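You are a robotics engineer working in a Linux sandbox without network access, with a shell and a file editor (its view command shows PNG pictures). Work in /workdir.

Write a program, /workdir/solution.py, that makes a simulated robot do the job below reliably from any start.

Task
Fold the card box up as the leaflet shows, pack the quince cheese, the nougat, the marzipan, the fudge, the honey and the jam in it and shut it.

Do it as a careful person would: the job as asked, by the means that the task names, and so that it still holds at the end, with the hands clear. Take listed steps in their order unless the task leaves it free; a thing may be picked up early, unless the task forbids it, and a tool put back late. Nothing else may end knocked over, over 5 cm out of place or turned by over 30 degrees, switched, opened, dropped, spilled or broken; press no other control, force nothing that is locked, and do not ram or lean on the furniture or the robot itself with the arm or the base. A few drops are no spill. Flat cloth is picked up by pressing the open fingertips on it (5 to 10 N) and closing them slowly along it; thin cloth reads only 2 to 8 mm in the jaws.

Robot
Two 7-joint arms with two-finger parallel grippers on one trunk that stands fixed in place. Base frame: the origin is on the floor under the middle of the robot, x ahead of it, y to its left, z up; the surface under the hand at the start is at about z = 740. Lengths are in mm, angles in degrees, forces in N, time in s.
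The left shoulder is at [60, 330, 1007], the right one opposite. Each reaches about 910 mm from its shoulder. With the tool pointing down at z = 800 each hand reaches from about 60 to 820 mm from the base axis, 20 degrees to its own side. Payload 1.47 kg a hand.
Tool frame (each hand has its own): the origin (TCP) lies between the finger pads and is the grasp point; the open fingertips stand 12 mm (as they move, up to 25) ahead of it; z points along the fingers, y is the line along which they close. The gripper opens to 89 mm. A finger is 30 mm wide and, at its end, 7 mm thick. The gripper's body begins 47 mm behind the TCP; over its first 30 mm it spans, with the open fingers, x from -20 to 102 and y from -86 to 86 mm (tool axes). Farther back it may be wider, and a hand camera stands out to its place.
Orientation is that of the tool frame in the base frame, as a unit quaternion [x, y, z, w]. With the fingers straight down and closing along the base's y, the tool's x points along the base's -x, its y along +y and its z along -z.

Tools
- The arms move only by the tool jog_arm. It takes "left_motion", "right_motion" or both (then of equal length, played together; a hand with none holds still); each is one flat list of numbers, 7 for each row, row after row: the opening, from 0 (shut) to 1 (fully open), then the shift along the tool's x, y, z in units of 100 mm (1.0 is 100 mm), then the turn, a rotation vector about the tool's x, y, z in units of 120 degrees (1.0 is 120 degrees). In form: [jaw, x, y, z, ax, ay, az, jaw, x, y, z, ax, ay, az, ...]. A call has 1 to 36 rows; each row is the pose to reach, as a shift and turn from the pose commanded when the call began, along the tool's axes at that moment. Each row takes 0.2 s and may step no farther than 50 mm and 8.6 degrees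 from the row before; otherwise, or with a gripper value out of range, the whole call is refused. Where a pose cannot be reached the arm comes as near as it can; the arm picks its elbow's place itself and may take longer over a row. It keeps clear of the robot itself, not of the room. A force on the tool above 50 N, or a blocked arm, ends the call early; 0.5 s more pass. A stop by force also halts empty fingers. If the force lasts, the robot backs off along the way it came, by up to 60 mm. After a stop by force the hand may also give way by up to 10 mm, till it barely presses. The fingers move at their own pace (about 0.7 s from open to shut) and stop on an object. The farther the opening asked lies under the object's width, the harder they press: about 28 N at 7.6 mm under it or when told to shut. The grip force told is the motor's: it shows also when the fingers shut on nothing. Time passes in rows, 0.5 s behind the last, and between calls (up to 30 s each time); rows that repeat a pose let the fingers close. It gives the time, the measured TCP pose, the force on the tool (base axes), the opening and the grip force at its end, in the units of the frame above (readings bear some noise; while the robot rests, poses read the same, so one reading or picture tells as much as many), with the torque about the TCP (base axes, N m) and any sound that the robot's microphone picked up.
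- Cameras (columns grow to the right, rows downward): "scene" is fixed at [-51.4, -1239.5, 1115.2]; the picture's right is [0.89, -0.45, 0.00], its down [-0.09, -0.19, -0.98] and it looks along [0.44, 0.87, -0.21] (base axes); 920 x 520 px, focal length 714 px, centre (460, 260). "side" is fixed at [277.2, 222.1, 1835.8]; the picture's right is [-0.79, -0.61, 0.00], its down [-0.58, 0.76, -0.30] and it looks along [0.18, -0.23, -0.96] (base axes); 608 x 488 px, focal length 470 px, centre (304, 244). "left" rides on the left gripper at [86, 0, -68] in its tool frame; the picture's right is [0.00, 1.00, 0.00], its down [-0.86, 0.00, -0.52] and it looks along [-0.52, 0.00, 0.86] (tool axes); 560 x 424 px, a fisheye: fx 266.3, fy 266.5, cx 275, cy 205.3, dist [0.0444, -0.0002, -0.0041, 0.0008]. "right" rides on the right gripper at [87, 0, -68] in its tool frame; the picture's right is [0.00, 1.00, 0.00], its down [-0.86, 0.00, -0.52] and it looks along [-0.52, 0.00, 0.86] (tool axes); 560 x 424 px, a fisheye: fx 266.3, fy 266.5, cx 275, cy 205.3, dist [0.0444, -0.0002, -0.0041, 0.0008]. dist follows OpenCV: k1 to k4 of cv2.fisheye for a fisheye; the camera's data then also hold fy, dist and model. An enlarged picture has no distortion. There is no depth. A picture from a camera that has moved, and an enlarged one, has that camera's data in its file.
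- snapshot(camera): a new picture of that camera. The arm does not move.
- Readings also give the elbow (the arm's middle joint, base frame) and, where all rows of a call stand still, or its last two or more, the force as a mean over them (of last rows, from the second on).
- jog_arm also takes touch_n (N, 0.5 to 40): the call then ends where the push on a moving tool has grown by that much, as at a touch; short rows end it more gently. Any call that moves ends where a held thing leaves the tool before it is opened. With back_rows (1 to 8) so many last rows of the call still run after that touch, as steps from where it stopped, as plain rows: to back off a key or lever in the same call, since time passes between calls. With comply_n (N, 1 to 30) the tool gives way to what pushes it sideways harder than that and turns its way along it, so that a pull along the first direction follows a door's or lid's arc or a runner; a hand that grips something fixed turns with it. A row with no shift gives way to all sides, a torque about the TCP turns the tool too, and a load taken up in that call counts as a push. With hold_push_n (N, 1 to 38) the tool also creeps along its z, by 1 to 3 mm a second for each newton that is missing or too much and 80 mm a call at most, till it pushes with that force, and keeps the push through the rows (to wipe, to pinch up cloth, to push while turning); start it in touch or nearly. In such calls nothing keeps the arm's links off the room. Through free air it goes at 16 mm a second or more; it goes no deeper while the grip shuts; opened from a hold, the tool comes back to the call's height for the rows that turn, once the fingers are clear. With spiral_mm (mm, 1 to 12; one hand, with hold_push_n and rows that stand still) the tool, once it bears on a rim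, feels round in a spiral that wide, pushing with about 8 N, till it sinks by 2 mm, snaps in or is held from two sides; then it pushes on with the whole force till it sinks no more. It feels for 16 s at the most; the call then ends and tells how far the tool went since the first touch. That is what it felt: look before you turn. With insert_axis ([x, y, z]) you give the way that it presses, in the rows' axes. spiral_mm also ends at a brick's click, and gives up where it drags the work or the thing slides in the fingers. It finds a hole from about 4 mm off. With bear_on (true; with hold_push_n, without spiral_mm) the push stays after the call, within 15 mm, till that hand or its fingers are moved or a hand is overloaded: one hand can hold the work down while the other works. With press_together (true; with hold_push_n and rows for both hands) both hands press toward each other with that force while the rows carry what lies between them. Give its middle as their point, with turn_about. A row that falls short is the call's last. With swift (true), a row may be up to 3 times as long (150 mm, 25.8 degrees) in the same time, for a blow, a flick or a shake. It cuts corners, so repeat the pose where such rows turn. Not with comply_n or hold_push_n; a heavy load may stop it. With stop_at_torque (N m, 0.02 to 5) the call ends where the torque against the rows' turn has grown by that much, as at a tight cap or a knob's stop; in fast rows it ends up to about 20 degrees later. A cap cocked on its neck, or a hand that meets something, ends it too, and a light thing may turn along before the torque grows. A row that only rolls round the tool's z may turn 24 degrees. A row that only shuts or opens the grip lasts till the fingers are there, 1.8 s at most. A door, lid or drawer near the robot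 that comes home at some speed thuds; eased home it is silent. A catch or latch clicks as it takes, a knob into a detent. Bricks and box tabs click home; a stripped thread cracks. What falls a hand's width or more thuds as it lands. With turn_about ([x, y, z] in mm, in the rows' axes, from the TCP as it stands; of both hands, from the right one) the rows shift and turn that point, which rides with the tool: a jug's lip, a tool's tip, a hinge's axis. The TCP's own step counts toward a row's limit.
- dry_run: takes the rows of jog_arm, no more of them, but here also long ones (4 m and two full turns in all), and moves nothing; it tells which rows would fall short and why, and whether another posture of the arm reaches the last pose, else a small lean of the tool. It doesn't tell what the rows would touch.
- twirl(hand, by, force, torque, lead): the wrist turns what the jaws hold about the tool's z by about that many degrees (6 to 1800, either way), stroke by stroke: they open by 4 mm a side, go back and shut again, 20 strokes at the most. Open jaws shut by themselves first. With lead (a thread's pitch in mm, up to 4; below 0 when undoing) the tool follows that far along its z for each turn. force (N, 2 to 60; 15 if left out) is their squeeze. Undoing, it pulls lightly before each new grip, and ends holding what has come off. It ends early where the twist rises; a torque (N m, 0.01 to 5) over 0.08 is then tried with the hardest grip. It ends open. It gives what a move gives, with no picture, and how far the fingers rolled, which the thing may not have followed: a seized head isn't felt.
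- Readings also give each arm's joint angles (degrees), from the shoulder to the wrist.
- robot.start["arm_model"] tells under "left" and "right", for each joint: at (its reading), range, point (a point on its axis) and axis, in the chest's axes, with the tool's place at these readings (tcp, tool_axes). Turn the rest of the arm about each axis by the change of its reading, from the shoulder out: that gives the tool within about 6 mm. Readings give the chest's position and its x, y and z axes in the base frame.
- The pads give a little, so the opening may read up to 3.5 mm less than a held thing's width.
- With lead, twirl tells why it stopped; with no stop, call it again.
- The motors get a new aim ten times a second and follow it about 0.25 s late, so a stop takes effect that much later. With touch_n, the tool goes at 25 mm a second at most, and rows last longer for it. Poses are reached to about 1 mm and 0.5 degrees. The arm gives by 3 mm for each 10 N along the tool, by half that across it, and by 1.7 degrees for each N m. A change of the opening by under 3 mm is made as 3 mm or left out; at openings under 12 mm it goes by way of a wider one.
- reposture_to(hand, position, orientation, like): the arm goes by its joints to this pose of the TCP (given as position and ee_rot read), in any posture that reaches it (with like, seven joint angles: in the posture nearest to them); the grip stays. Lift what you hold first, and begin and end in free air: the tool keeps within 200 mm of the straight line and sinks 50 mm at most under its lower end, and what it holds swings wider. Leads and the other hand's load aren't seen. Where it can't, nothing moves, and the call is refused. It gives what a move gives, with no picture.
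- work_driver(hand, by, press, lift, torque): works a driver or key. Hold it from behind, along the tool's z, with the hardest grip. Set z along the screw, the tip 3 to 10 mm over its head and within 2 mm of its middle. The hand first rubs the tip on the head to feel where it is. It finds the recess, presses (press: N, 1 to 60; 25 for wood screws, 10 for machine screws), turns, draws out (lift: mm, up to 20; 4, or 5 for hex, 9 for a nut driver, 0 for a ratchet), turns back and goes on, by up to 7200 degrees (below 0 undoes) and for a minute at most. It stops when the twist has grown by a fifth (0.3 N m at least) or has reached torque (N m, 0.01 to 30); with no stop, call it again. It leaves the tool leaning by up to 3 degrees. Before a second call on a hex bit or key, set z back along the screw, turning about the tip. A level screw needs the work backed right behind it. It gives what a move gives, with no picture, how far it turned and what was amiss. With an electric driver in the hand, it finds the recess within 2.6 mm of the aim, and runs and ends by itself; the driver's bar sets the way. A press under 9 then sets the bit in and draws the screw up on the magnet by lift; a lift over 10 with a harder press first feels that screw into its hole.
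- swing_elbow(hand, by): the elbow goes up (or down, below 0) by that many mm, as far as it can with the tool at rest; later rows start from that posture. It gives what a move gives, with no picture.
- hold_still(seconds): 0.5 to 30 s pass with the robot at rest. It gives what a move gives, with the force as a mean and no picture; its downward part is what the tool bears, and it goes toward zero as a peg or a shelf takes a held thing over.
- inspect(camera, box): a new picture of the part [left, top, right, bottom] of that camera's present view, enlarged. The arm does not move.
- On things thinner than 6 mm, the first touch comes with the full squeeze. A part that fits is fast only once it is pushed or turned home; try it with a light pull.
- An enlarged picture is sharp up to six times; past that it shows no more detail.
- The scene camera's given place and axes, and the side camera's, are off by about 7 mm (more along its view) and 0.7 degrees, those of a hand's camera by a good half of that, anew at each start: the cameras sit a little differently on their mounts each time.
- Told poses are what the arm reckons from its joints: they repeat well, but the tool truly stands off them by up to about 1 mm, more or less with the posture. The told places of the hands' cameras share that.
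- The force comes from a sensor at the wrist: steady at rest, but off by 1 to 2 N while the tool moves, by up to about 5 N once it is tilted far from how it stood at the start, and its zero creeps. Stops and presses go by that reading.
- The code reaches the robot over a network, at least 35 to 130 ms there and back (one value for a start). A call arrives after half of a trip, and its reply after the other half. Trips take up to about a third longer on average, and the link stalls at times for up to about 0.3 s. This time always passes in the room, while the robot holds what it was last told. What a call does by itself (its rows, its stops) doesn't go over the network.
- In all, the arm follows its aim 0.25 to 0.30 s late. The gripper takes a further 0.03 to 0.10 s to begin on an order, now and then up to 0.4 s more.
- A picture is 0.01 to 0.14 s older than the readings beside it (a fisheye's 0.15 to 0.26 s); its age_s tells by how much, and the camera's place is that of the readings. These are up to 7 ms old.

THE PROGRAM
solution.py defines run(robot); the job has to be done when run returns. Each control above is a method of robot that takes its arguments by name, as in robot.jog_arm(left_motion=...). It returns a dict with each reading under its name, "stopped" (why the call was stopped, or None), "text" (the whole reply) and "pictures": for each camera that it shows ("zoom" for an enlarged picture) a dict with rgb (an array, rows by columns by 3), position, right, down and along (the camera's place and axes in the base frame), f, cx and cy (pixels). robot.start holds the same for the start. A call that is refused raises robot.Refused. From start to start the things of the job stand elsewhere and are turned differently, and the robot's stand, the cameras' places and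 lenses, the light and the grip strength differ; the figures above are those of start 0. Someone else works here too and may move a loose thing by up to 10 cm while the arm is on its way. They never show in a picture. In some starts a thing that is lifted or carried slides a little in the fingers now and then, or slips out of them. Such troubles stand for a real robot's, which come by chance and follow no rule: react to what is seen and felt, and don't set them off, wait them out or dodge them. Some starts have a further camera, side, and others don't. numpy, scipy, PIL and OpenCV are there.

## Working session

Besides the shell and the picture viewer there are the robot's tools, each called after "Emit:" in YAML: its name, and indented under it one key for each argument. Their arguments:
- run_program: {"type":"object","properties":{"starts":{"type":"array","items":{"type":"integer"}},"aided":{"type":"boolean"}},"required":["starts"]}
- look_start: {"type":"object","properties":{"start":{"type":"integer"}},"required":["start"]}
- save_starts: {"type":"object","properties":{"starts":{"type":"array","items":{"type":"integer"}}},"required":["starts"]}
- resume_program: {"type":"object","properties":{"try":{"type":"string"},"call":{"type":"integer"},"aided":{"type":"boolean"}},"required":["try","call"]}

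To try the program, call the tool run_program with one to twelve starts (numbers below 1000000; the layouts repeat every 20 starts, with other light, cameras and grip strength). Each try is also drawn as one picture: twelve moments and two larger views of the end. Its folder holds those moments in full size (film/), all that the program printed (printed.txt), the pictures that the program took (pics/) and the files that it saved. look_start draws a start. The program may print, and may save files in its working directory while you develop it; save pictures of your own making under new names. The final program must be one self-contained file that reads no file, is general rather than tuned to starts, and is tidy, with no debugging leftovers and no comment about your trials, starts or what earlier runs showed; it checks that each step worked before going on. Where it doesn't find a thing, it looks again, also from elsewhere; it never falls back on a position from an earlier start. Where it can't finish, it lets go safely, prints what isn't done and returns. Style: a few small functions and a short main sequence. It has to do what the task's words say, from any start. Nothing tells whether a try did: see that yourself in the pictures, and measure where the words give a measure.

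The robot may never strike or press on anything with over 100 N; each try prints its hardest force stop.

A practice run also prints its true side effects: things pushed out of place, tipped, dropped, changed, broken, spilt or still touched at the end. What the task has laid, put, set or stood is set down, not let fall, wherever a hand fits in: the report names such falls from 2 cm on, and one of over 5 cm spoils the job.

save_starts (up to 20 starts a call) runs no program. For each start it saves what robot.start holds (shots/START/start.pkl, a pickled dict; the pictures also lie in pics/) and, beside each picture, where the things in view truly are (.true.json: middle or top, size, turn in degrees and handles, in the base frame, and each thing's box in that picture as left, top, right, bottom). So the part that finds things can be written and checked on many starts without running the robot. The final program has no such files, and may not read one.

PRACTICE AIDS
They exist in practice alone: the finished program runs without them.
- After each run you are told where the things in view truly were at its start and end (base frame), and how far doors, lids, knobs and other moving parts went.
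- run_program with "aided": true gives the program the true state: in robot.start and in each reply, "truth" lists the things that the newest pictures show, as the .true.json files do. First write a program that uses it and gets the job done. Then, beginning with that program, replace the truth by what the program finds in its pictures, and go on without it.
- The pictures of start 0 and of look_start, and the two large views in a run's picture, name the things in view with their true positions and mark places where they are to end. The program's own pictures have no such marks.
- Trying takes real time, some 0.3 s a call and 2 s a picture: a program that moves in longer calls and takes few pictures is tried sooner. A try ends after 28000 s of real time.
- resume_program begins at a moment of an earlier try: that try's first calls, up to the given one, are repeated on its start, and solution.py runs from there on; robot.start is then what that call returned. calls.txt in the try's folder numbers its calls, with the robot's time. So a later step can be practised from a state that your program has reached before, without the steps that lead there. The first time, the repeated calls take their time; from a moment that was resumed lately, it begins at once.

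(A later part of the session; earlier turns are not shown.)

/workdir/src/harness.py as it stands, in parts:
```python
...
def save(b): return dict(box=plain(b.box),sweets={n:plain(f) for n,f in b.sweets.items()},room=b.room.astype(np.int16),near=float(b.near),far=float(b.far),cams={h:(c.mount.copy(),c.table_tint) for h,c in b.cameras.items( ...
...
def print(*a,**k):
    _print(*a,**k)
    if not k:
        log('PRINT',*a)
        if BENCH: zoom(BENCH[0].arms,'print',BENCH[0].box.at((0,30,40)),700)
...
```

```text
truly, at the start (base frame, mm): card box middle [413.0, 46.0, 741.0], turned 16.0 degrees; quince cheese middle [435.0, 457.0, 750.0], turned 11.0 degrees; card box inside top [413.0, 47.0, 743.0], turned 16.0 degrees; nougat middle [324.0, 459.0, 749.0], turned -148.0 degrees; marzipan middle [567.0, 424.0, 749.0], turned 69.0 degrees; fudge middle [319.0, -278.0, 750.0], turned -174.0 degrees; honey middle [462.0, -315.0, 751.0], turned 126.0 degrees; jam middle [548.0, -261.0, 751.0], turned -87.0 degrees; card box wall top middle [454.0, -95.0, 741.0], turned to -0.0 degrees (shut 90.0, open 0.0); card box front wall middle [446.0, -67.0, 741.0], turned to -0.0 degrees (shut 90.0, open 0.0); card box inner wall middle [462.0, -122.0, 741.0], turned to -0.0 degrees (shut 90.0, open 0.0); card box right front ear middle [573.0, -30.0, 741.0], turned to -0.0 degrees (shut 90.0, open 0.0); card box left front ear middle [320.0, -104.0, 741.0], turned to -0.0 degrees (shut 90.0, open 0.0); card box back wall middle [380.0, 158.0, 741.0], turned to -0.0 degrees (shut 90.0, open 0.0); card box right side middle [540.0, 83.0, 741.0], turned to 0.0 degrees (shut 90.0, open 0.0); card box left side middle [286.0, 9.0, 741.0], turned to 0.0 degrees (shut 90.0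, open 0.0)
truly, at the end (base frame, mm): card box middle [307.0, 22.0, 741.0], turned -92.0 degrees; quince cheese middle [350.0, -30.0, 753.0], turned 179.0 degrees; card box inside top [309.0, 22.0, 743.0], turned -92.0 degrees; nougat middle [348.0, 28.0, 752.0], turned 88.0 degrees; marzipan middle [348.0, 77.0, 752.0], turned -92.0 degrees; fudge middle [272.0, 84.0, 753.0], turned -1.0 degrees; honey middle [269.0, 20.0, 754.0], turned -161.0 degrees; jam middle [267.0, -39.0, 754.0], turned -149.0 degrees; card box left lid wing middle [312.0, 125.0, 772.0], turned to 87.8 degrees (shut 90.0, open 0.0); card box left side middle [311.0, 129.0, 767.0], turned to 89.2 degrees (shut 90.0, open 0.0); card box right lid wing middle [305.0, -81.0, 772.0], turned to 88.0 degrees (shut 90.0, open 0.0); card box right side middle [304.0, -84.0, 767.0], turned to 89.9 degrees (shut 90.0, open 0.0); card box left front ear middle [222.0, 102.0, 767.0], turned to 89.6 degrees (shut 90.0, open 0.0); card box left back ear middle [394.0, 98.0, 767.0], turned to 97.5 degrees (shut 90.0, open 0.0); card box lid middle [312.0, 22.0, 792.0], turned to 89.5 degrees (shut 90.0, open 0.0); card box right back ear middle [390.0, -59.0, 767.0], turned to 96.1 degrees (shut 90.0, open 0.0)
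truly, parts that move: card box wall top turns from 90 (shut) to 0 (open) degrees: -0 at the start, -0 to 114.4 on the way, 89 at the end; card box front wall turns from 90 (shut) to 0 (open) degrees: -0 at the start, -0 to 90.3 on the way, 89.4 at the end; card box inner wall turns from 90 (shut) to 0 (open) degrees: -0 at the start, -0 to 108.8 on the way, 90.2 at the end; card box right front ear turns from 90 (shut) to 0 (open) degrees: -0 at the start, -27.9 to 145.4 on the way, 89.6 at the end; card box left front ear turns from 90 (shut) to 0 (open) degrees: -0 at the start, -23.2 to 146.6 on the way, 89.6 at the end; card box back wall turns from 90 (shut) to 0 (open) degrees: -0 at the start, -0.1 to 80.3 on the way, 80.3 at the end; card box right side turns from 90 (shut) to 0 (open) degrees: 0 at the start, 0 to 146.9 on the way, 89.9 at the end; card box left side turns from 90 (shut) to 0 (open) degrees: 0 at the start, 0 to 144.7 on the way, 89.2 at the end
The box is folded, packed and shut.

start 124: the program ran to its end; ended at 1079 s after 545 calls; force stops 0; side effects: none; picture: runs/088_start124/film.png
truly, at the start (base frame, mm): card box middle [466.0, -213.0, 741.0], turned 21.0 degrees; quince cheese middle [538.0, 416.0, 750.0], turned 67.0 degrees; card box inside top [465.0, -211.0, 743.0], turned 21.0 degrees; nougat middle [376.0, 282.0, 749.0], turned -29.0 degrees; marzipan middle [634.0, 63.0, 749.0], turned -160.0 degrees; fudge middle [372.0, -470.0, 750.0], turned 27.0 degrees; honey middle [481.0, -515.0, 751.0], turned 162.0 degrees; jam middle [586.0, -492.0, 751.0], turned -115.0 degrees; card box right lid wing middle [496.0, 48.0, 741.0], turned to 0.0 degrees (shut 90.0, open 0.0); card box right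 back ear middle [547.0, -57.0, 741.0], turned to 0.0 degrees (shut 90.0, open 0.0); card box lid middle [383.0, 1.0, 741.0], turned to -0.0 degrees (shut 90.0, open 0.0); card box back wall middle [424.0, -104.0, 741.0], turned to -0.0 degrees (shut 90.0, open 0.0); card box right side middle [589.0, -166.0, 741.0], turned to 0.0 degrees (shut 90.0, open 0.0); card box lid flap middle [345.0, 101.0, 741.0], turned to 0.0 degrees (shut 90.0, open 0.0); card box left lid wing middle [268.0, -40.0, 741.0], turned to 0.0 degrees (shut 90.0, open 0.0); card box left back ear middle [301.0, -152.0, 741.0], turned to 0.0 degrees (shut 90.0, open 0.0)
truly, at the end (base frame, mm): card box middle [395.0, 21.0, 741.0], turned -91.0 degrees; quince cheese middle [442.0, -29.0, 753.0], turned -2.0 degrees; card box inside top [396.0, 21.0, 743.0], turned -91.0 degrees; nougat middle [437.0, 28.0, 752.0], turned -91.0 degrees; marzipan middle [437.0, 78.0, 752.0], turned 89.0 degrees; fudge middle [356.0, 84.0, 753.0], turned 179.0 degrees; honey middle [358.0, 19.0, 754.0], turned -106.0 degrees; jam middle [355.0, -39.0, 754.0], turned -116.0 degrees; card box left lid wing middle [398.0, 124.0, 772.0], turned to 87.8 degrees (shut 90.0, open 0.0); card box left side middle [397.0, 128.0, 767.0], turned to 89.2 degrees (shut 90.0, open 0.0); card box right lid wing middle [393.0, -82.0, 772.0], turned to 88.0 degrees (shut 90.0, open 0.0); card box right side middle [392.0, -85.0, 767.0], turned to 90.0 degrees (shut 90.0, open 0.0); card box left front ear middle [308.0, 100.0, 767.0], turned to 89.6 degrees (shut 90.0, open 0.0); card box left back ear middle [481.0, 98.0, 767.0], turned to 96.6 degrees (shut 90.0, open 0.0); card box lid middle [399.0, 21.0, 792.0], turned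 to 89.5 degrees (shut 90.0, open 0.0); card box right back ear middle [479.0, -59.0, 767.0], turned to 94.5 degrees (shut 90.0, open 0.0)
truly, parts that move: card box right lid wing turns from 90 (shut) to 0 (open) degrees: 0 at the start, 0 to 112.9 on the way, 88 at the end; card box right back ear turns from 90 (shut) to 0 (open) degrees: 0 at the start, -27.9 to 159.6 on the way, 94.5 at the end; card box lid turns from 90 (shut) to 0 (open) degrees: -0 at the start, -1 to 89.5 on the way, 89.5 at the end; card box back wall turns from 90 (shut) to 0 (open) degrees: -0 at the start, -0.1 to 80.6 on the way, 80.6 at the end; card box right side turns from 90 (shut) to 0 (open) degrees: 0 at the start, 0 to 146.8 on the way, 90 at the end; card box lid flap turns from 90 (shut) to 0 (open) degrees: 0 at the start, 0 to 164.4 on the way, 96.9 at the end; card box left lid wing turns from 90 (shut) to 0 (open) degrees: 0 at the start, 0 to 107.4 on the way, 87.8 at the end; card box left back ear turns from 90 (shut) to 0 (open) degrees: 0 at the start, -21.3 to 163.2 on the way, 96.6 at the end
The box is folded, packed and shut.

start 125: the program ran to its end; ended at 1208 s after 601 calls; force stops 0; side effects: none; picture: runs/088_start125/film.png
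truly, at the start (base frame, mm): card box middle [450.0, 12.0, 741.0], turned 14.0 degrees; quince cheese middle [478.0, 502.0, 750.0], turned -139.0 degrees; card box inside top [450.0, 14.0, 743.0], turned 14.0 degrees; nougat middle [647.0, 376.0, 749.0], turned -75.0 degrees; marzipan middle [287.0, 434.0, 749.0], turned 157.0 degrees; fudge middle [286.0, -250.0, 750.0], turned 86.0 degrees; honey middle [523.0, -245.0, 751.0], turned 121.0 degrees; jam middle [352.0, -273.0, 751.0], turned -8.0 degrees; card box front wall middle [478.0, -102.0, 741.0], turned to -0.0 degrees (shut 90.0, open 0.0); card box wall top middle [485.0, -130.0, 741.0], turned to -0.0 degrees (shut 90.0, open 0.0); card box inner wall middle [492.0, -158.0, 741.0], turned to -0.0 degrees (shut 90.0, open 0.0); card box right lid wing middle [513.0, 267.0, 741.0], turned to 0.0 degrees (shut 90.0, open 0.0); card box left front ear middle [350.0, -134.0, 741.0], turned to -0.0 degrees (shut 90.0, open 0.0); card box left side middle [322.0, -19.0, 741.0], turned to 0.0 degrees (shut 90.0, open 0.0); card box right front ear middle [606.0, -71.0, 741.0], turned to -0.0 degrees (shut 90.0, open 0.0); card box right back ear middle [551.0, 157.0, 741.0], turned to 0.0 degrees (shut 90.0, open 0.0)
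truly, at the end (base frame, mm): card box middle [394.0, 18.0, 741.0], turned -92.0 degrees; quince cheese middle [436.0, -33.0, 753.0], turned -2.0 degrees; card box inside top [396.0, 18.0, 743.0], turned -92.0 degrees; nougat middle [434.0, 23.0, 752.0], turned 88.0 degrees; marzipan middle [436.0, 73.0, 752.0], turned 88.0 degrees; fudge middle [355.0, 81.0, 753.0], turned 178.0 degrees; honey middle [355.0, 16.0, 754.0], turned 148.0 degrees; jam middle [354.0, -40.0, 754.0], turned -83.0 degrees; card box left lid wing middle [399.0, 121.0, 773.0], turned to 87.8 degrees (shut 90.0, open 0.0); card box left side middle [398.0, 125.0, 767.0], turned to 89.2 degrees (shut 90.0, open 0.0); card box right lid wing middle [392.0, -85.0, 773.0], turned to 87.9 degrees (shut 90.0, open 0.0); card box right side middle [391.0, -89.0, 767.0], turned to 89.8 degrees (shut 90.0, open 0.0); card box left front ear middle [308.0, 98.0, 767.0], turned to 89.6 degrees (shut 90.0, open 0.0); card box left back ear middle [481.0, 94.0, 767.0], turned to 98.0 degrees (shut 90.0, open 0.0); card box right back ear middle [476.0, -63.0, 767.0], turned to 99.1 degrees (shut 90.0, open 0.0); card box lid middle [399.0, 18.0, 793.0], turned to 89.2 degrees (shut 90.0, open 0.0)
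truly, parts that move: card box front wall turns from 90 (shut) to 0 (open) degrees: -0 at the start, -0 to 90.4 on the way, 89.4 at the end; card box wall top turns from 90 (shut) to 0 (open) degrees: -0 at the start, -0 to 116 on the way, 88.3 at the end; card box inner wall turns from 90 (shut) to 0 (open) degrees: -0 at the start, -0 to 108.4 on the way, 90.9 at the end; card box right lid wing turns from 90 (shut) to 0 (open) degrees: 0 at the start, 0 to 122.5 on the way, 87.9 at the end; card box left front ear turns from 90 (shut) to 0 (open) degrees: -0 at the start, -21.6 to 147.6 on the way, 89.6 at the end; card box left side turns from 90 (shut) to 0 (open) degrees: 0 at the start, 0 to 144 on the way, 89.2 at the end; card box right front ear turns from 90 (shut) to 0 (open) degrees: -0 at the start, -27.9 to 144 on the way, 89.6 at the end; card box right back ear turns from 90 (shut) to 0 (open) degrees: 0 at the start, -27.9 to 167.2 on the way, 99.1 at the end
The box is folded, packed and shut.

start 126: the program ran to its end; ended at 1120 s after 572 calls; force stops 0; side effects: none; picture: runs/088_start126/film.png
truly, at the start (base frame, mm): card box middle [516.0, -27.0, 741.0], turned -3.0 degrees; quince cheese middle [394.0, 348.0, 750.0], turned 93.0 degrees; card box inside top [517.0, -25.0, 743.0], turned -3.0 degrees; nougat middle [577.0, 388.0, 749.0], turned 53.0 degrees; marzipan middle [466.0, 450.0, 749.0], turned 59.0 degrees; fudge middle [608.0, -274.0, 750.0], turned 93.0 degrees; honey middle [642.0, -428.0, 751.0], turned 145.0 degrees; jam middle [441.0, -488.0, 751.0], turned 16.0 degrees; card box lid flap middle [534.0, 310.0, 741.0], turned to 0.0 degrees (shut 90.0, open 0.0); card box lid middle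 [528.0, 202.0, 741.0], turned to 0.0 degrees (shut 90.0, open 0.0); card box right lid wing middle [650.0, 199.0, 741.0], turned to 0.0 degrees (shut 90.0, open 0.0); card box left front ear middle [378.0, -137.0, 741.0], turned to -0.0 degrees (shut 90.0, open 0.0); card box inner wall middle [507.0, -201.0, 741.0], turned to -0.0 degrees (shut 90.0, open 0.0); card box wall top middle [509.0, -173.0, 741.0], turned to -0.0 degrees (shut 90.0, open 0.0); card box front wall middle [510.0, -144.0, 741.0], turned to -0.0 degrees (shut 90.0, open 0.0); card box left lid wing middle [407.0, 212.0, 741.0], turned to 0.0 degrees (shut 90.0, open 0.0)
truly, at the end (base frame, mm): card box middle [426.0, 16.0, 741.0], turned -91.0 degrees; quince cheese middle [472.0, -35.0, 753.0], turned -1.0 degrees; card box inside top [428.0, 16.0, 743.0], turned -91.0 degrees; nougat middle [469.0, 23.0, 752.0], turned -91.0 degrees; marzipan middle [467.0, 73.0, 752.0], turned -91.0 degrees; fudge middle [386.0, 77.0, 753.0], turned 179.0 degrees; honey middle [386.0, 12.0, 754.0], turned -141.0 degrees; card box left lid wing middle [429.0, 119.0, 773.0], turned to 87.8 degrees (shut 90.0, open 0.0); card box left side middle [428.0, 123.0, 767.0], turned to 89.2 degrees (shut 90.0, open 0.0); card box right lid wing middle [426.0, -87.0, 773.0], turned to 88.0 degrees (shut 90.0, open 0.0); card box right side middle [424.0, -90.0, 767.0], turned to 90.0 degrees (shut 90.0, open 0.0); card box left back ear middle [512.0, 93.0, 767.0], turned to 97.7 degrees (shut 90.0, open 0.0); card box left front ear middle [339.0, 95.0, 767.0], turned to 89.6 degrees (shut 90.0, open 0.0); card box right back ear middle [511.0, -63.0, 767.0], turned to 94.4 degrees (shut 90.0, open 0.0); card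 box lid middle [431.0, 16.0, 793.0], turned to 89.3 degrees (shut 90.0, open 0.0); card box right front ear middle [337.0, -60.0, 767.0], turned to 89.6 degrees (shut 90.0, open 0.0)
truly, parts that move: card box lid flap turns from 90 (shut) to 0 (open) degrees: 0 at the start, 0 to 161.1 on the way, 95.4 at the end; card box lid turns from 90 (shut) to 0 (open) degrees: 0 at the start, -1.2 to 89.3 on the way, 89.3 at the end; card box right lid wing turns from 90 (shut) to 0 (open) degrees: 0 at the start, 0 to 119.9 on the way, 88 at the end; card box left front ear turns from 90 (shut) to 0 (open) degrees: -0 at the start, -21.4 to 143.6 on the way, 89.6 at the end; card box inner wall turns from 90 (shut) to 0 (open) degrees: -0 at the start, -0 to 108.9 on the way, 91.1 at the end; card box wall top turns from 90 (shut) to 0 (open) degrees: -0 at the start, -0 to 114 on the way, 88.1 at the end; card box front wall turns from 90 (shut) to 0 (open) degrees: -0 at the start, -0 to 90.4 on the way, 89.4 at the end; card box left lid wing turns from 90 (shut) to 0 (open) degrees: 0 at the start, 0 to 109.6 on the way, 87.8 at the end
The box is folded, packed and shut.

start 127: the program ran to its end; ended at 1088 s after 555 calls; force stops 0; side effects: none; picture: runs/088_start127/film.png
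truly, at the start (base frame, mm): card box middle [411.0, -52.0, 741.0], turned -8.0 degrees; quince cheese middle [295.0, 506.0, 750.0], turned -124.0 degrees; card box inside top [411.0, -50.0, 743.0], turned -8.0 degrees; nougat middle [461.0, 490.0, 749.0], turned -170.0 degrees; marzipan middle [502.0, 400.0, 749.0], turned -53.0 degrees; fudge middle [283.0, -290.0, 750.0], turned 90.0 degrees; honey middle [613.0, -118.0, 751.0], turned -36.0 degrees; jam middle [386.0, -316.0, 751.0], turned -168.0 degrees; card box lid flap middle [456.0, 282.0, 741.0], turned to 0.0 degrees (shut 90.0, open 0.0); card box front wall middle [395.0, -168.0, 741.0], turned to -0.0 degrees (shut 90.0, open 0.0); card box wall top middle [391.0, -196.0, 741.0], turned to -0.0 degrees (shut 90.0, open 0.0); card box inner wall middle [387.0, -224.0, 741.0], turned to -0.0 degrees (shut 90.0, open 0.0); card box right front ear middle [526.0, -186.0, 741.0], turned to -0.0 degrees (shut 90.0, open 0.0); card box lid middle [442.0, 176.0, 741.0], turned to 0.0 degrees (shut 90.0, open 0.0); card box right side middle [542.0, -69.0, 741.0], turned to 0.0 degrees (shut 90.0, open 0.0); card box right lid wing middle [563.0, 162.0, 741.0], turned to 0.0 degrees (shut 90.0, open 0.0)
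truly, at the end (base frame, mm): card box middle [393.0, 21.0, 741.0], turned -91.0 degrees; quince cheese middle [438.0, -30.0, 753.0], turned -1.0 degrees; card box inside top [394.0, 21.0, 743.0], turned -91.0 degrees; nougat middle [434.0, 26.0, 752.0], turned 89.0 degrees; marzipan middle [431.0, 76.0, 752.0], turned -91.0 degrees; fudge middle [355.0, 84.0, 753.0], turned 179.0 degrees; honey middle [353.0, 18.0, 754.0], turned -20.0 degrees; jam middle [354.0, -40.0, 754.0], turned 162.0 degrees; card box left lid wing middle [395.0, 123.0, 772.0], turned to 87.9 degrees (shut 90.0, open 0.0); card box left side middle [394.0, 128.0, 767.0], turned to 89.4 degrees (shut 90.0, open 0.0); card box right lid wing middle [393.0, -82.0, 772.0], turned to 87.9 degrees (shut 90.0, open 0.0); card box right side middle [392.0, -86.0, 767.0], turned to 89.8 degrees (shut 90.0, open 0.0); card box left back ear middle [478.0, 98.0, 767.0], turned to 97.1 degrees (shut 90.0, open 0.0); card box left front ear middle [305.0, 99.0, 767.0], turned to 89.6 degrees (shut 90.0, open 0.0); card box lid middle [397.0, 21.0, 792.0], turned to 89.4 degrees (shut 90.0, open 0.0); card box right back ear middle [477.0, -58.0, 767.0], turned to 96.5 degrees (shut 90.0, open 0.0)
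truly, parts that move: card box lid flap turns from 90 (shut) to 0 (open) degrees: 0 at the start, 0 to 164.9 on the way, 97.5 at the end; card box front wall turns from 90 (shut) to 0 (open) degrees: -0 at the start, -0 to 90.3 on the way, 89.4 at the end; card box wall top turns from 90 (shut) to 0 (open) degrees: -0 at the start, -0 to 115.1 on the way, 87.8 at the end; card box inner wall turns from 90 (shut) to 0 (open) degrees: -0 at the start, -0 to 108.7 on the way, 91.4 at the end; card box right front ear turns from 90 (shut) to 0 (open) degrees: -0 at the start, -25.3 to 145.5 on the way, 89.6 at the end; card box lid turns from 90 (shut) to 0 (open) degrees: 0 at the start, -1.1 to 89.4 on the way, 89.4 at the end; card box right side turns from 90 (shut) to 0 (open) degrees: 0 at the start, 0 to 145.4 on the way, 89.8 at the end; card box right lid wing turns from 90 (shut) to 0 (open) degrees: 0 at the start, 0 to 114 on the way, 87.9 at the end
The box is folded, packed and shut.

start 128: the program ran to its end; ended at 1105 s after 550 calls; force stops 0; side effects: none; picture: runs/088_start128/film.png
truly, at the start (base frame, mm): card box middle [421.0, -38.0, 741.0], turned 2.0 degrees; quince cheese middle [587.0, 447.0, 750.0], turned -105.0 degrees; card box inside top [421.0, -36.0, 743.0], turned 2.0 degrees; nougat middle [616.0, 122.0, 749.0], turned -125.0 degrees; marzipan middle [631.0, 286.0, 749.0], turned 97.0 degrees; fudge middle [466.0, -391.0, 750.0], turned 60.0 degrees; honey middle [392.0, -335.0, 751.0], turned -176.0 degrees; jam middle [588.0, -306.0, 751.0], turned 172.0 degrees; card box wall top middle [425.0, -184.0, 741.0], turned to -0.0 degrees (shut 90.0, open 0.0); card box front wall middle [424.0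, -155.0, 741.0], turned to -0.0 degrees (shut 90.0, open 0.0); card box inner wall middle [426.0, -212.0, 741.0], turned to -0.0 degrees (shut 90.0, open 0.0); card box right front ear middle [556.0, -151.0, 741.0], turned to -0.0 degrees (shut 90.0, open 0.0); card box left front ear middle [293.0, -160.0, 741.0], turned to -0.0 degrees (shut 90.0, open 0.0); card box right side middle [553.0, -34.0, 741.0], turned to 0.0 degrees (shut 90.0, open 0.0); card box left side middle [288.0, -42.0, 741.0], turned to 0.0 degrees (shut 90.0, open 0.0); card box lid middle [413.0, 191.0, 741.0], turned to 0.0 degrees (shut 90.0, open 0.0)
truly, at the end (base frame, mm): card box middle [383.0, 20.0, 741.0], turned -90.0 degrees; quince cheese middle [429.0, -30.0, 753.0], turned 180.0 degrees; card box inside top [384.0, 20.0, 743.0], turned -90.0 degrees; fudge middle [345.0, 82.0, 753.0], turned 180.0 degrees; honey middle [345.0, 18.0, 754.0], turned -102.0 degrees; jam middle [344.0, -42.0, 754.0], turned 142.0 degrees; card box left lid wing middle [384.0, 122.0, 772.0], turned to 87.9 degrees (shut 90.0, open 0.0); card box left side middle [383.0, 127.0, 767.0], turned to 89.3 degrees (shut 90.0, open 0.0); card box right lid wing middle [383.0, -83.0, 772.0], turned to 87.9 degrees (shut 90.0, open 0.0); card box right side middle [382.0, -87.0, 767.0], turned to 89.3 degrees (shut 90.0, open 0.0); card box left back ear middle [468.0, 98.0, 767.0], turned to 96.8 degrees (shut 90.0, open 0.0); card box left front ear middle [295.0, 98.0, 767.0], turned to 89.6 degrees (shut 90.0, open 0.0); card box lid middle [387.0, 20.0, 792.0], turned to 89.6 degrees (shut 90.0, open 0.0); card box right front ear middle [294.0, -57.0, 767.0], turned to 89.6 degrees (shut 90.0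, open 0.0); card box wall top middle [294.0, 20.0, 793.0], turned to 89.4 degrees (shut 90.0, open 0.0); card box lid flap middle [303.0, 20.0, 771.0], turned to 96.5 degrees (shut 90.0, open 0.0)
truly, parts that move: card box wall top turns from 90 (shut) to 0 (open) degrees: -0 at the start, -0 to 116.5 on the way, 89.4 at the end; card box front wall turns from 90 (shut) to 0 (open) degrees: -0 at the start, -0 to 90.4 on the way, 89.4 at the end; card box inner wall turns from 90 (shut) to 0 (open) degrees: -0 at the start, -0 to 108.4 on the way, 89.8 at the end; card box right front ear turns from 90 (shut) to 0 (open) degrees: -0 at the start, -25.3 to 146.1 on the way, 89.6 at the end; card box left front ear turns from 90 (shut) to 0 (open) degrees: -0 at the start, -25.5 to 146.1 on the way, 89.6 at the end; card box right side turns from 90 (shut) to 0 (open) degrees: 0 at the start, 0 to 145.5 on the way, 89.3 at the end; card box left side turns from 90 (shut) to 0 (open) degrees: 0 at the start, 0 to 145.6 on the way, 89.3 at the end; card box lid turns from 90 (shut) to 0 (open) degrees: 0 at the start, -1 to 89.6 on the way, 89.6 at the end
Interrupted: the fudge was not gripped squarely
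The box is folded, packed and shut.

start 129: the program ran to its end; ended at 1122 s after 575 calls; force stops 0; side effects: none; picture: runs/088_start129/film.png
truly, at the start (base frame, mm): card box middle [516.0, 112.0, 741.0], turned -16.0 degrees; quince cheese middle [638.0, 530.0, 750.0], turned -63.0 degrees; card box inside top [517.0, 113.0, 743.0], turned -16.0 degrees; nougat middle [773.0, 389.0, 749.0], turned 51.0 degrees; marzipan middle [375.0, 366.0, 749.0], turned 43.0 degrees; fudge middle [544.0, -312.0, 750.0], turned -159.0 degrees; honey middle [524.0, -183.0, 751.0], turned 148.0 degrees; jam middle [613.0, -179.0, 751.0], turned -178.0 degrees; card box inner wall middle [467.0, -56.0, 741.0], turned to -0.0 degrees (shut 90.0, open 0.0); card box wall top middle [475.0, -28.0, 741.0], turned to -0.0 degrees (shut 90.0, open 0.0); card box front wall middle [483.0, -1.0, 741.0], turned to -0.0 degrees (shut 90.0, open 0.0); card box left back ear middle [423.0, 261.0, 741.0], turned to 0.0 degrees (shut 90.0, open 0.0); card box left lid wing middle [465.0, 369.0, 741.0], turned to 0.0 degrees (shut 90.0, open 0.0); card box left front ear middle [356.0, 36.0, 741.0], turned to -0.0 degrees (shut 90.0, open 0.0); card box back wall middle [549.0, 224.0, 741.0], turned to -0.0 degrees (shut 90.0, open 0.0); card box right front ear middle [609.0, -38.0, 741.0], turned to -0.0 degrees (shut 90.0, open 0.0)
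truly, at the end (base frame, mm): card box middle [418.0, 20.0, 741.0], turned -91.0 degrees; quince cheese middle [461.0, -32.0, 753.0], turned 179.0 degrees; card box inside top [420.0, 20.0, 743.0], turned -91.0 degrees; nougat middle [456.0, 25.0, 752.0], turned -91.0 degrees; marzipan middle [457.0, 76.0, 752.0], turned -91.0 degrees; fudge middle [378.0, 82.0, 753.0], turned -1.0 degrees; card box left lid wing middle [421.0, 122.0, 772.0], turned to 87.8 degrees (shut 90.0, open 0.0); card box left side middle [420.0, 126.0, 767.0], turned to 89.2 degrees (shut 90.0, open 0.0); card box right lid wing middle [417.0, -83.0, 772.0], turned to 88.0 degrees (shut 90.0, open 0.0); card box right side middle [416.0, -87.0, 767.0], turned to 90.0 degrees (shut 90.0, open 0.0); card box left front ear middle [331.0, 99.0, 767.0], turned to 89.6 degrees (shut 90.0, open 0.0); card box left back ear middle [504.0, 97.0, 767.0], turned to 97.2 degrees (shut 90.0, open 0.0); card box lid middle [422.0, 19.0, 792.0], turned to 89.4 degrees (shut 90.0, open 0.0); card box right back ear middle [501.0, -60.0, 767.0], turned to 97.0 degrees (shut 90.0, open 0.0); card box wall top middle [329.0, 21.0, 793.0], turned to 88.1 degrees (shut 90.0, open 0.0); card box lid flap middle [339.0, 21.0, 771.0], turned to 97.1 degrees (shut 90.0, open 0.0)
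truly, parts that move: card box inner wall turns from 90 (shut) to 0 (open) degrees: -0 at the start, -0 to 108.4 on the way, 91.1 at the end; card box wall top turns from 90 (shut) to 0 (open) degrees: -0 at the start, -0 to 115.9 on the way, 88.1 at the end; card box front wall turns from 90 (shut) to 0 (open) degrees: -0 at the start, -0 to 90.3 on the way, 89.4 at the end; card box left back ear turns from 90 (shut) to 0 (open) degrees: 0 at the start, -20.5 to 164.1 on the way, 97.2 at the end; card box left lid wing turns from 90 (shut) to 0 (open) degrees: 0 at the start, 0 to 110.7 on the way, 87.8 at the end; card box left front ear turns from 90 (shut) to 0 (open) degrees: -0 at the start, -20.5 to 147.9 on the way, 89.6 at the end; card box back wall turns from 90 (shut) to 0 (open) degrees: -0 at the start, -0.2 to 80.2 on the way, 80.2 at the end; card box right front ear turns from 90 (shut) to 0 (open) degrees: -0 at the start, -27.3 to 146.8 on the way, 89.6 at the end
The box is folded, packed and shut.

start 130: the program ran to its end; ended at 1180 s after 587 calls; force stops 1, the hardest at 50 N; side effects: none; picture: runs/088_start130/film.png
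truly, at the start (base frame, mm): card box middle [588.0, 40.0, 741.0], turned -1.0 degrees; quince cheese middle [803.0, 413.0, 750.0], turned 116.0 degrees; card box inside top [588.0, 41.0, 743.0], turned -1.0 degrees; nougat middle [600.0, 450.0, 749.0], turned -59.0 degrees; marzipan middle [413.0, 550.0, 749.0], turned 13.0 degrees; fudge middle [434.0, -211.0, 750.0], turned -40.0 degrees; honey middle [472.0, -385.0, 751.0], turned -117.0 degrees; jam middle [553.0, -275.0, 751.0], turned 88.0 degrees; card box left front ear middle [453.0, -75.0, 741.0], turned to -0.0 degrees (shut 90.0, open 0.0); card box left lid wing middle [472.0, 275.0, 741.0], turned to 0.0 degrees (shut 90.0, open 0.0); card box left back ear middle [459.0, 160.0, 741.0], turned to 0.0 degrees (shut 90.0, open 0.0); card box inner wall middle [584.0, -135.0, 741.0], turned to -0.0 degrees (shut 90.0, open 0.0); card box wall top middle [585.0, -107.0, 741.0], turned to -0.0 degrees (shut 90.0, open 0.0); card box front wall middle [585.0, -78.0, 741.0], turned to -0.0 degrees (shut 90.0, open 0.0); card box lid middle [594.0, 269.0, 741.0], turned to 0.0 degrees (shut 90.0, open 0.0); card box left side middle [456.0, 43.0, 741.0], turned to 0.0 degrees (shut 90.0, open 0.0)
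truly, at the end (base frame, mm): card box middle [424.0, 22.0, 741.0], turned -91.0 degrees; quince cheese middle [468.0, -29.0, 753.0], turned -1.0 degrees; card box inside top [426.0, 22.0, 743.0], turned -91.0 degrees; nougat middle [461.0, 28.0, 752.0], turned 88.0 degrees; marzipan middle [462.0, 78.0, 752.0], turned -91.0 degrees; fudge middle [386.0, 84.0, 753.0], turned -1.0 degrees; honey middle [386.0, 20.0, 754.0], turned -44.0 degrees; jam middle [384.0, -37.0, 754.0], turned 27.0 degrees; card box left lid wing middle [428.0, 125.0, 772.0], turned to 87.8 degrees (shut 90.0, open 0.0); card box left side middle [427.0, 129.0, 767.0], turned to 89.2 degrees (shut 90.0, open 0.0); card box right lid wing middle [422.0, -81.0, 772.0], turned to 87.9 degrees (shut 90.0, open 0.0); card box right side middle [421.0, -85.0, 767.0], turned to 89.6 degrees (shut 90.0, open 0.0); card box left front ear middle [338.0, 102.0, 767.0], turned to 89.6 degrees (shut 90.0, open 0.0); card box left back ear middle [511.0, 98.0, 767.0], turned to 96.9 degrees (shut 90.0, open 0.0); card box lid middle [428.0, 22.0, 792.0], turned to 89.4 degrees (shut 90.0, open 0.0); card box right back ear middle [508.0, -58.0, 767.0], turned to 95.3 degrees (shut 90.0, open 0.0)
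truly, parts that move: card box left front ear turns from 90 (shut) to 0 (open) degrees: -0 at the start, -24.7 to 145.8 on the way, 89.6 at the end; card box left lid wing turns from 90 (shut) to 0 (open) degrees: 0 at the start, 0 to 111.4 on the way, 87.8 at the end; card box left back ear turns from 90 (shut) to 0 (open) degrees: 0 at the start, -24.7 to 163.5 on the way, 96.9 at the end; card box inner wall turns from 90 (shut) to 0 (open) degrees: -0 at the start, -0 to 107.8 on the way, 92.7 at the end; card box wall top turns from 90 (shut) to 0 (open) degrees: -0 at the start, -0 to 115.8 on the way, 86.5 at the end; card box front wall turns from 90 (shut) to 0 (open) degrees: -0 at the start, -0 to 90.4 on the way, 89.4 at the end; card box lid turns from 90 (shut) to 0 (open) degrees: 0 at the start, -1 to 89.4 on the way, 89.4 at the end; card box left side turns from 90 (shut) to 0 (open) degrees: 0 at the start, 0 to 145.2 on the way, 89.2 at the end
Interrupted: stopped in row 2 (left hand): the force on the tool passed its limit at 50 N (the readings are from after the stop); the commanded pose is now the measured one
The box is folded, packed and shut.

start 131: the program ran to its end; ended at 1000 s after 508 calls; force stops 0; side effects: none; picture: runs/088_start131/film.png
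truly, at the start (base frame, mm): card box middle [422.0, 18.0, 741.0], turned -1.0 degrees; quince cheese middle [314.0, 449.0, 750.0], turned 50.0 degrees; card box inside top [422.0, 19.0, 743.0], turned -1.0 degrees; nougat middle [455.0, 439.0, 749.0], turned 58.0 degrees; marzipan middle [617.0, 451.0, 749.0], turned -80.0 degrees; fudge middle [296.0, -303.0, 750.0], turned 82.0 degrees; honey middle [452.0, -295.0, 751.0], turned 9.0 degrees; jam middle [675.0, -236.0, 751.0], turned -145.0 degrees; card box lid middle [426.0, 247.0, 741.0], turned to 0.0 degrees (shut 90.0, open 0.0); card box right lid wing middle [548.0, 248.0, 741.0], turned to 0.0 degrees (shut 90.0, open 0.0); card box back wall middle [424.0, 135.0, 741.0], turned to -0.0 degrees (shut 90.0, open 0.0); card box lid flap middle [427.0, 354.0, 741.0], turned to 0.0 degrees (shut 90.0, open 0.0); card box right back ear middle [556.0, 132.0, 741.0], turned to 0.0 degrees (shut 90.0, open 0.0); card box left lid wing middle [304.0, 252.0, 741.0], turned to 0.0 degrees (shut 90.0, open 0.0); card box left back ear middle [292.0, 136.0, 741.0], turned to 0.0 degrees (shut 90.0, open 0.0); card box front wall middle [420.0, -100.0, 741.0], turned to -0.0 degrees (shut 90.0, open 0.0)
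truly, at the end (base frame, mm): card box middle [371.0, 22.0, 741.0], turned -90.0 degrees; quince cheese middle [417.0, -27.0, 753.0], turned 0.0 degrees; card box inside top [373.0, 22.0, 743.0], turned -90.0 degrees; nougat middle [408.0, 29.0, 752.0], turned -90.0 degrees; marzipan middle [411.0, 80.0, 752.0], turned 89.0 degrees; fudge middle [334.0, 85.0, 753.0], turned 180.0 degrees; jam middle [333.0, -38.0, 754.0], turned 155.0 degrees; card box left lid wing middle [373.0, 125.0, 772.0], turned to 87.8 degrees (shut 90.0, open 0.0); card box left side middle [372.0, 129.0, 767.0], turned to 89.2 degrees (shut 90.0, open 0.0); card box right lid wing middle [371.0, -80.0, 772.0], turned to 87.9 degrees (shut 90.0, open 0.0); card box right side middle [370.0, -84.0, 767.0], turned to 89.8 degrees (shut 90.0, open 0.0); card box left back ear middle [457.0, 100.0, 767.0], turned to 97.1 degrees (shut 90.0, open 0.0); card box left front ear middle [283.0, 101.0, 767.0], turned to 89.6 degrees (shut 90.0, open 0.0); card box lid middle [376.0, 22.0, 792.0], turned to 89.3 degrees (shut 90.0, open 0.0); card box right front ear middle [282.0, -54.0, 767.0], turned to 89.6 degrees (shut 90.0, open 0.0); card box wall top middle [283.0, 23.0, 793.0], turned to 88.2 degrees (shut 90.0, open 0.0)
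truly, parts that move: card box lid turns from 90 (shut) to 0 (open) degrees: 0 at the start, -0.9 to 89.3 on the way, 89.3 at the end; card box right lid wing turns from 90 (shut) to 0 (open) degrees: 0 at the start, 0 to 113.1 on the way, 87.9 at the end; card box back wall turns from 90 (shut) to 0 (open) degrees: -0 at the start, -0.2 to 37.5 on the way, 37.5 at the end; card box lid flap turns from 90 (shut) to 0 (open) degrees: 0 at the start, 0 to 162.8 on the way, 96.4 at the end; card box right back ear turns from 90 (shut) to 0 (open) degrees: 0 at the start, -27.1 to 164.2 on the way, 97.5 at the end; card box left lid wing turns from 90 (shut) to 0 (open) degrees: 0 at the start, 0 to 109.3 on the way, 87.8 at the end; card box left back ear turns from 90 (shut) to 0 (open) degrees: 0 at the start, -24.6 to 163.7 on the way, 97.1 at the end; card box front wall turns from 90 (shut) to 0 (open) degrees: -0 at the start, -0 to 90.4 on the way, 89.4 at the end
The box is folded, packed and shut.
```

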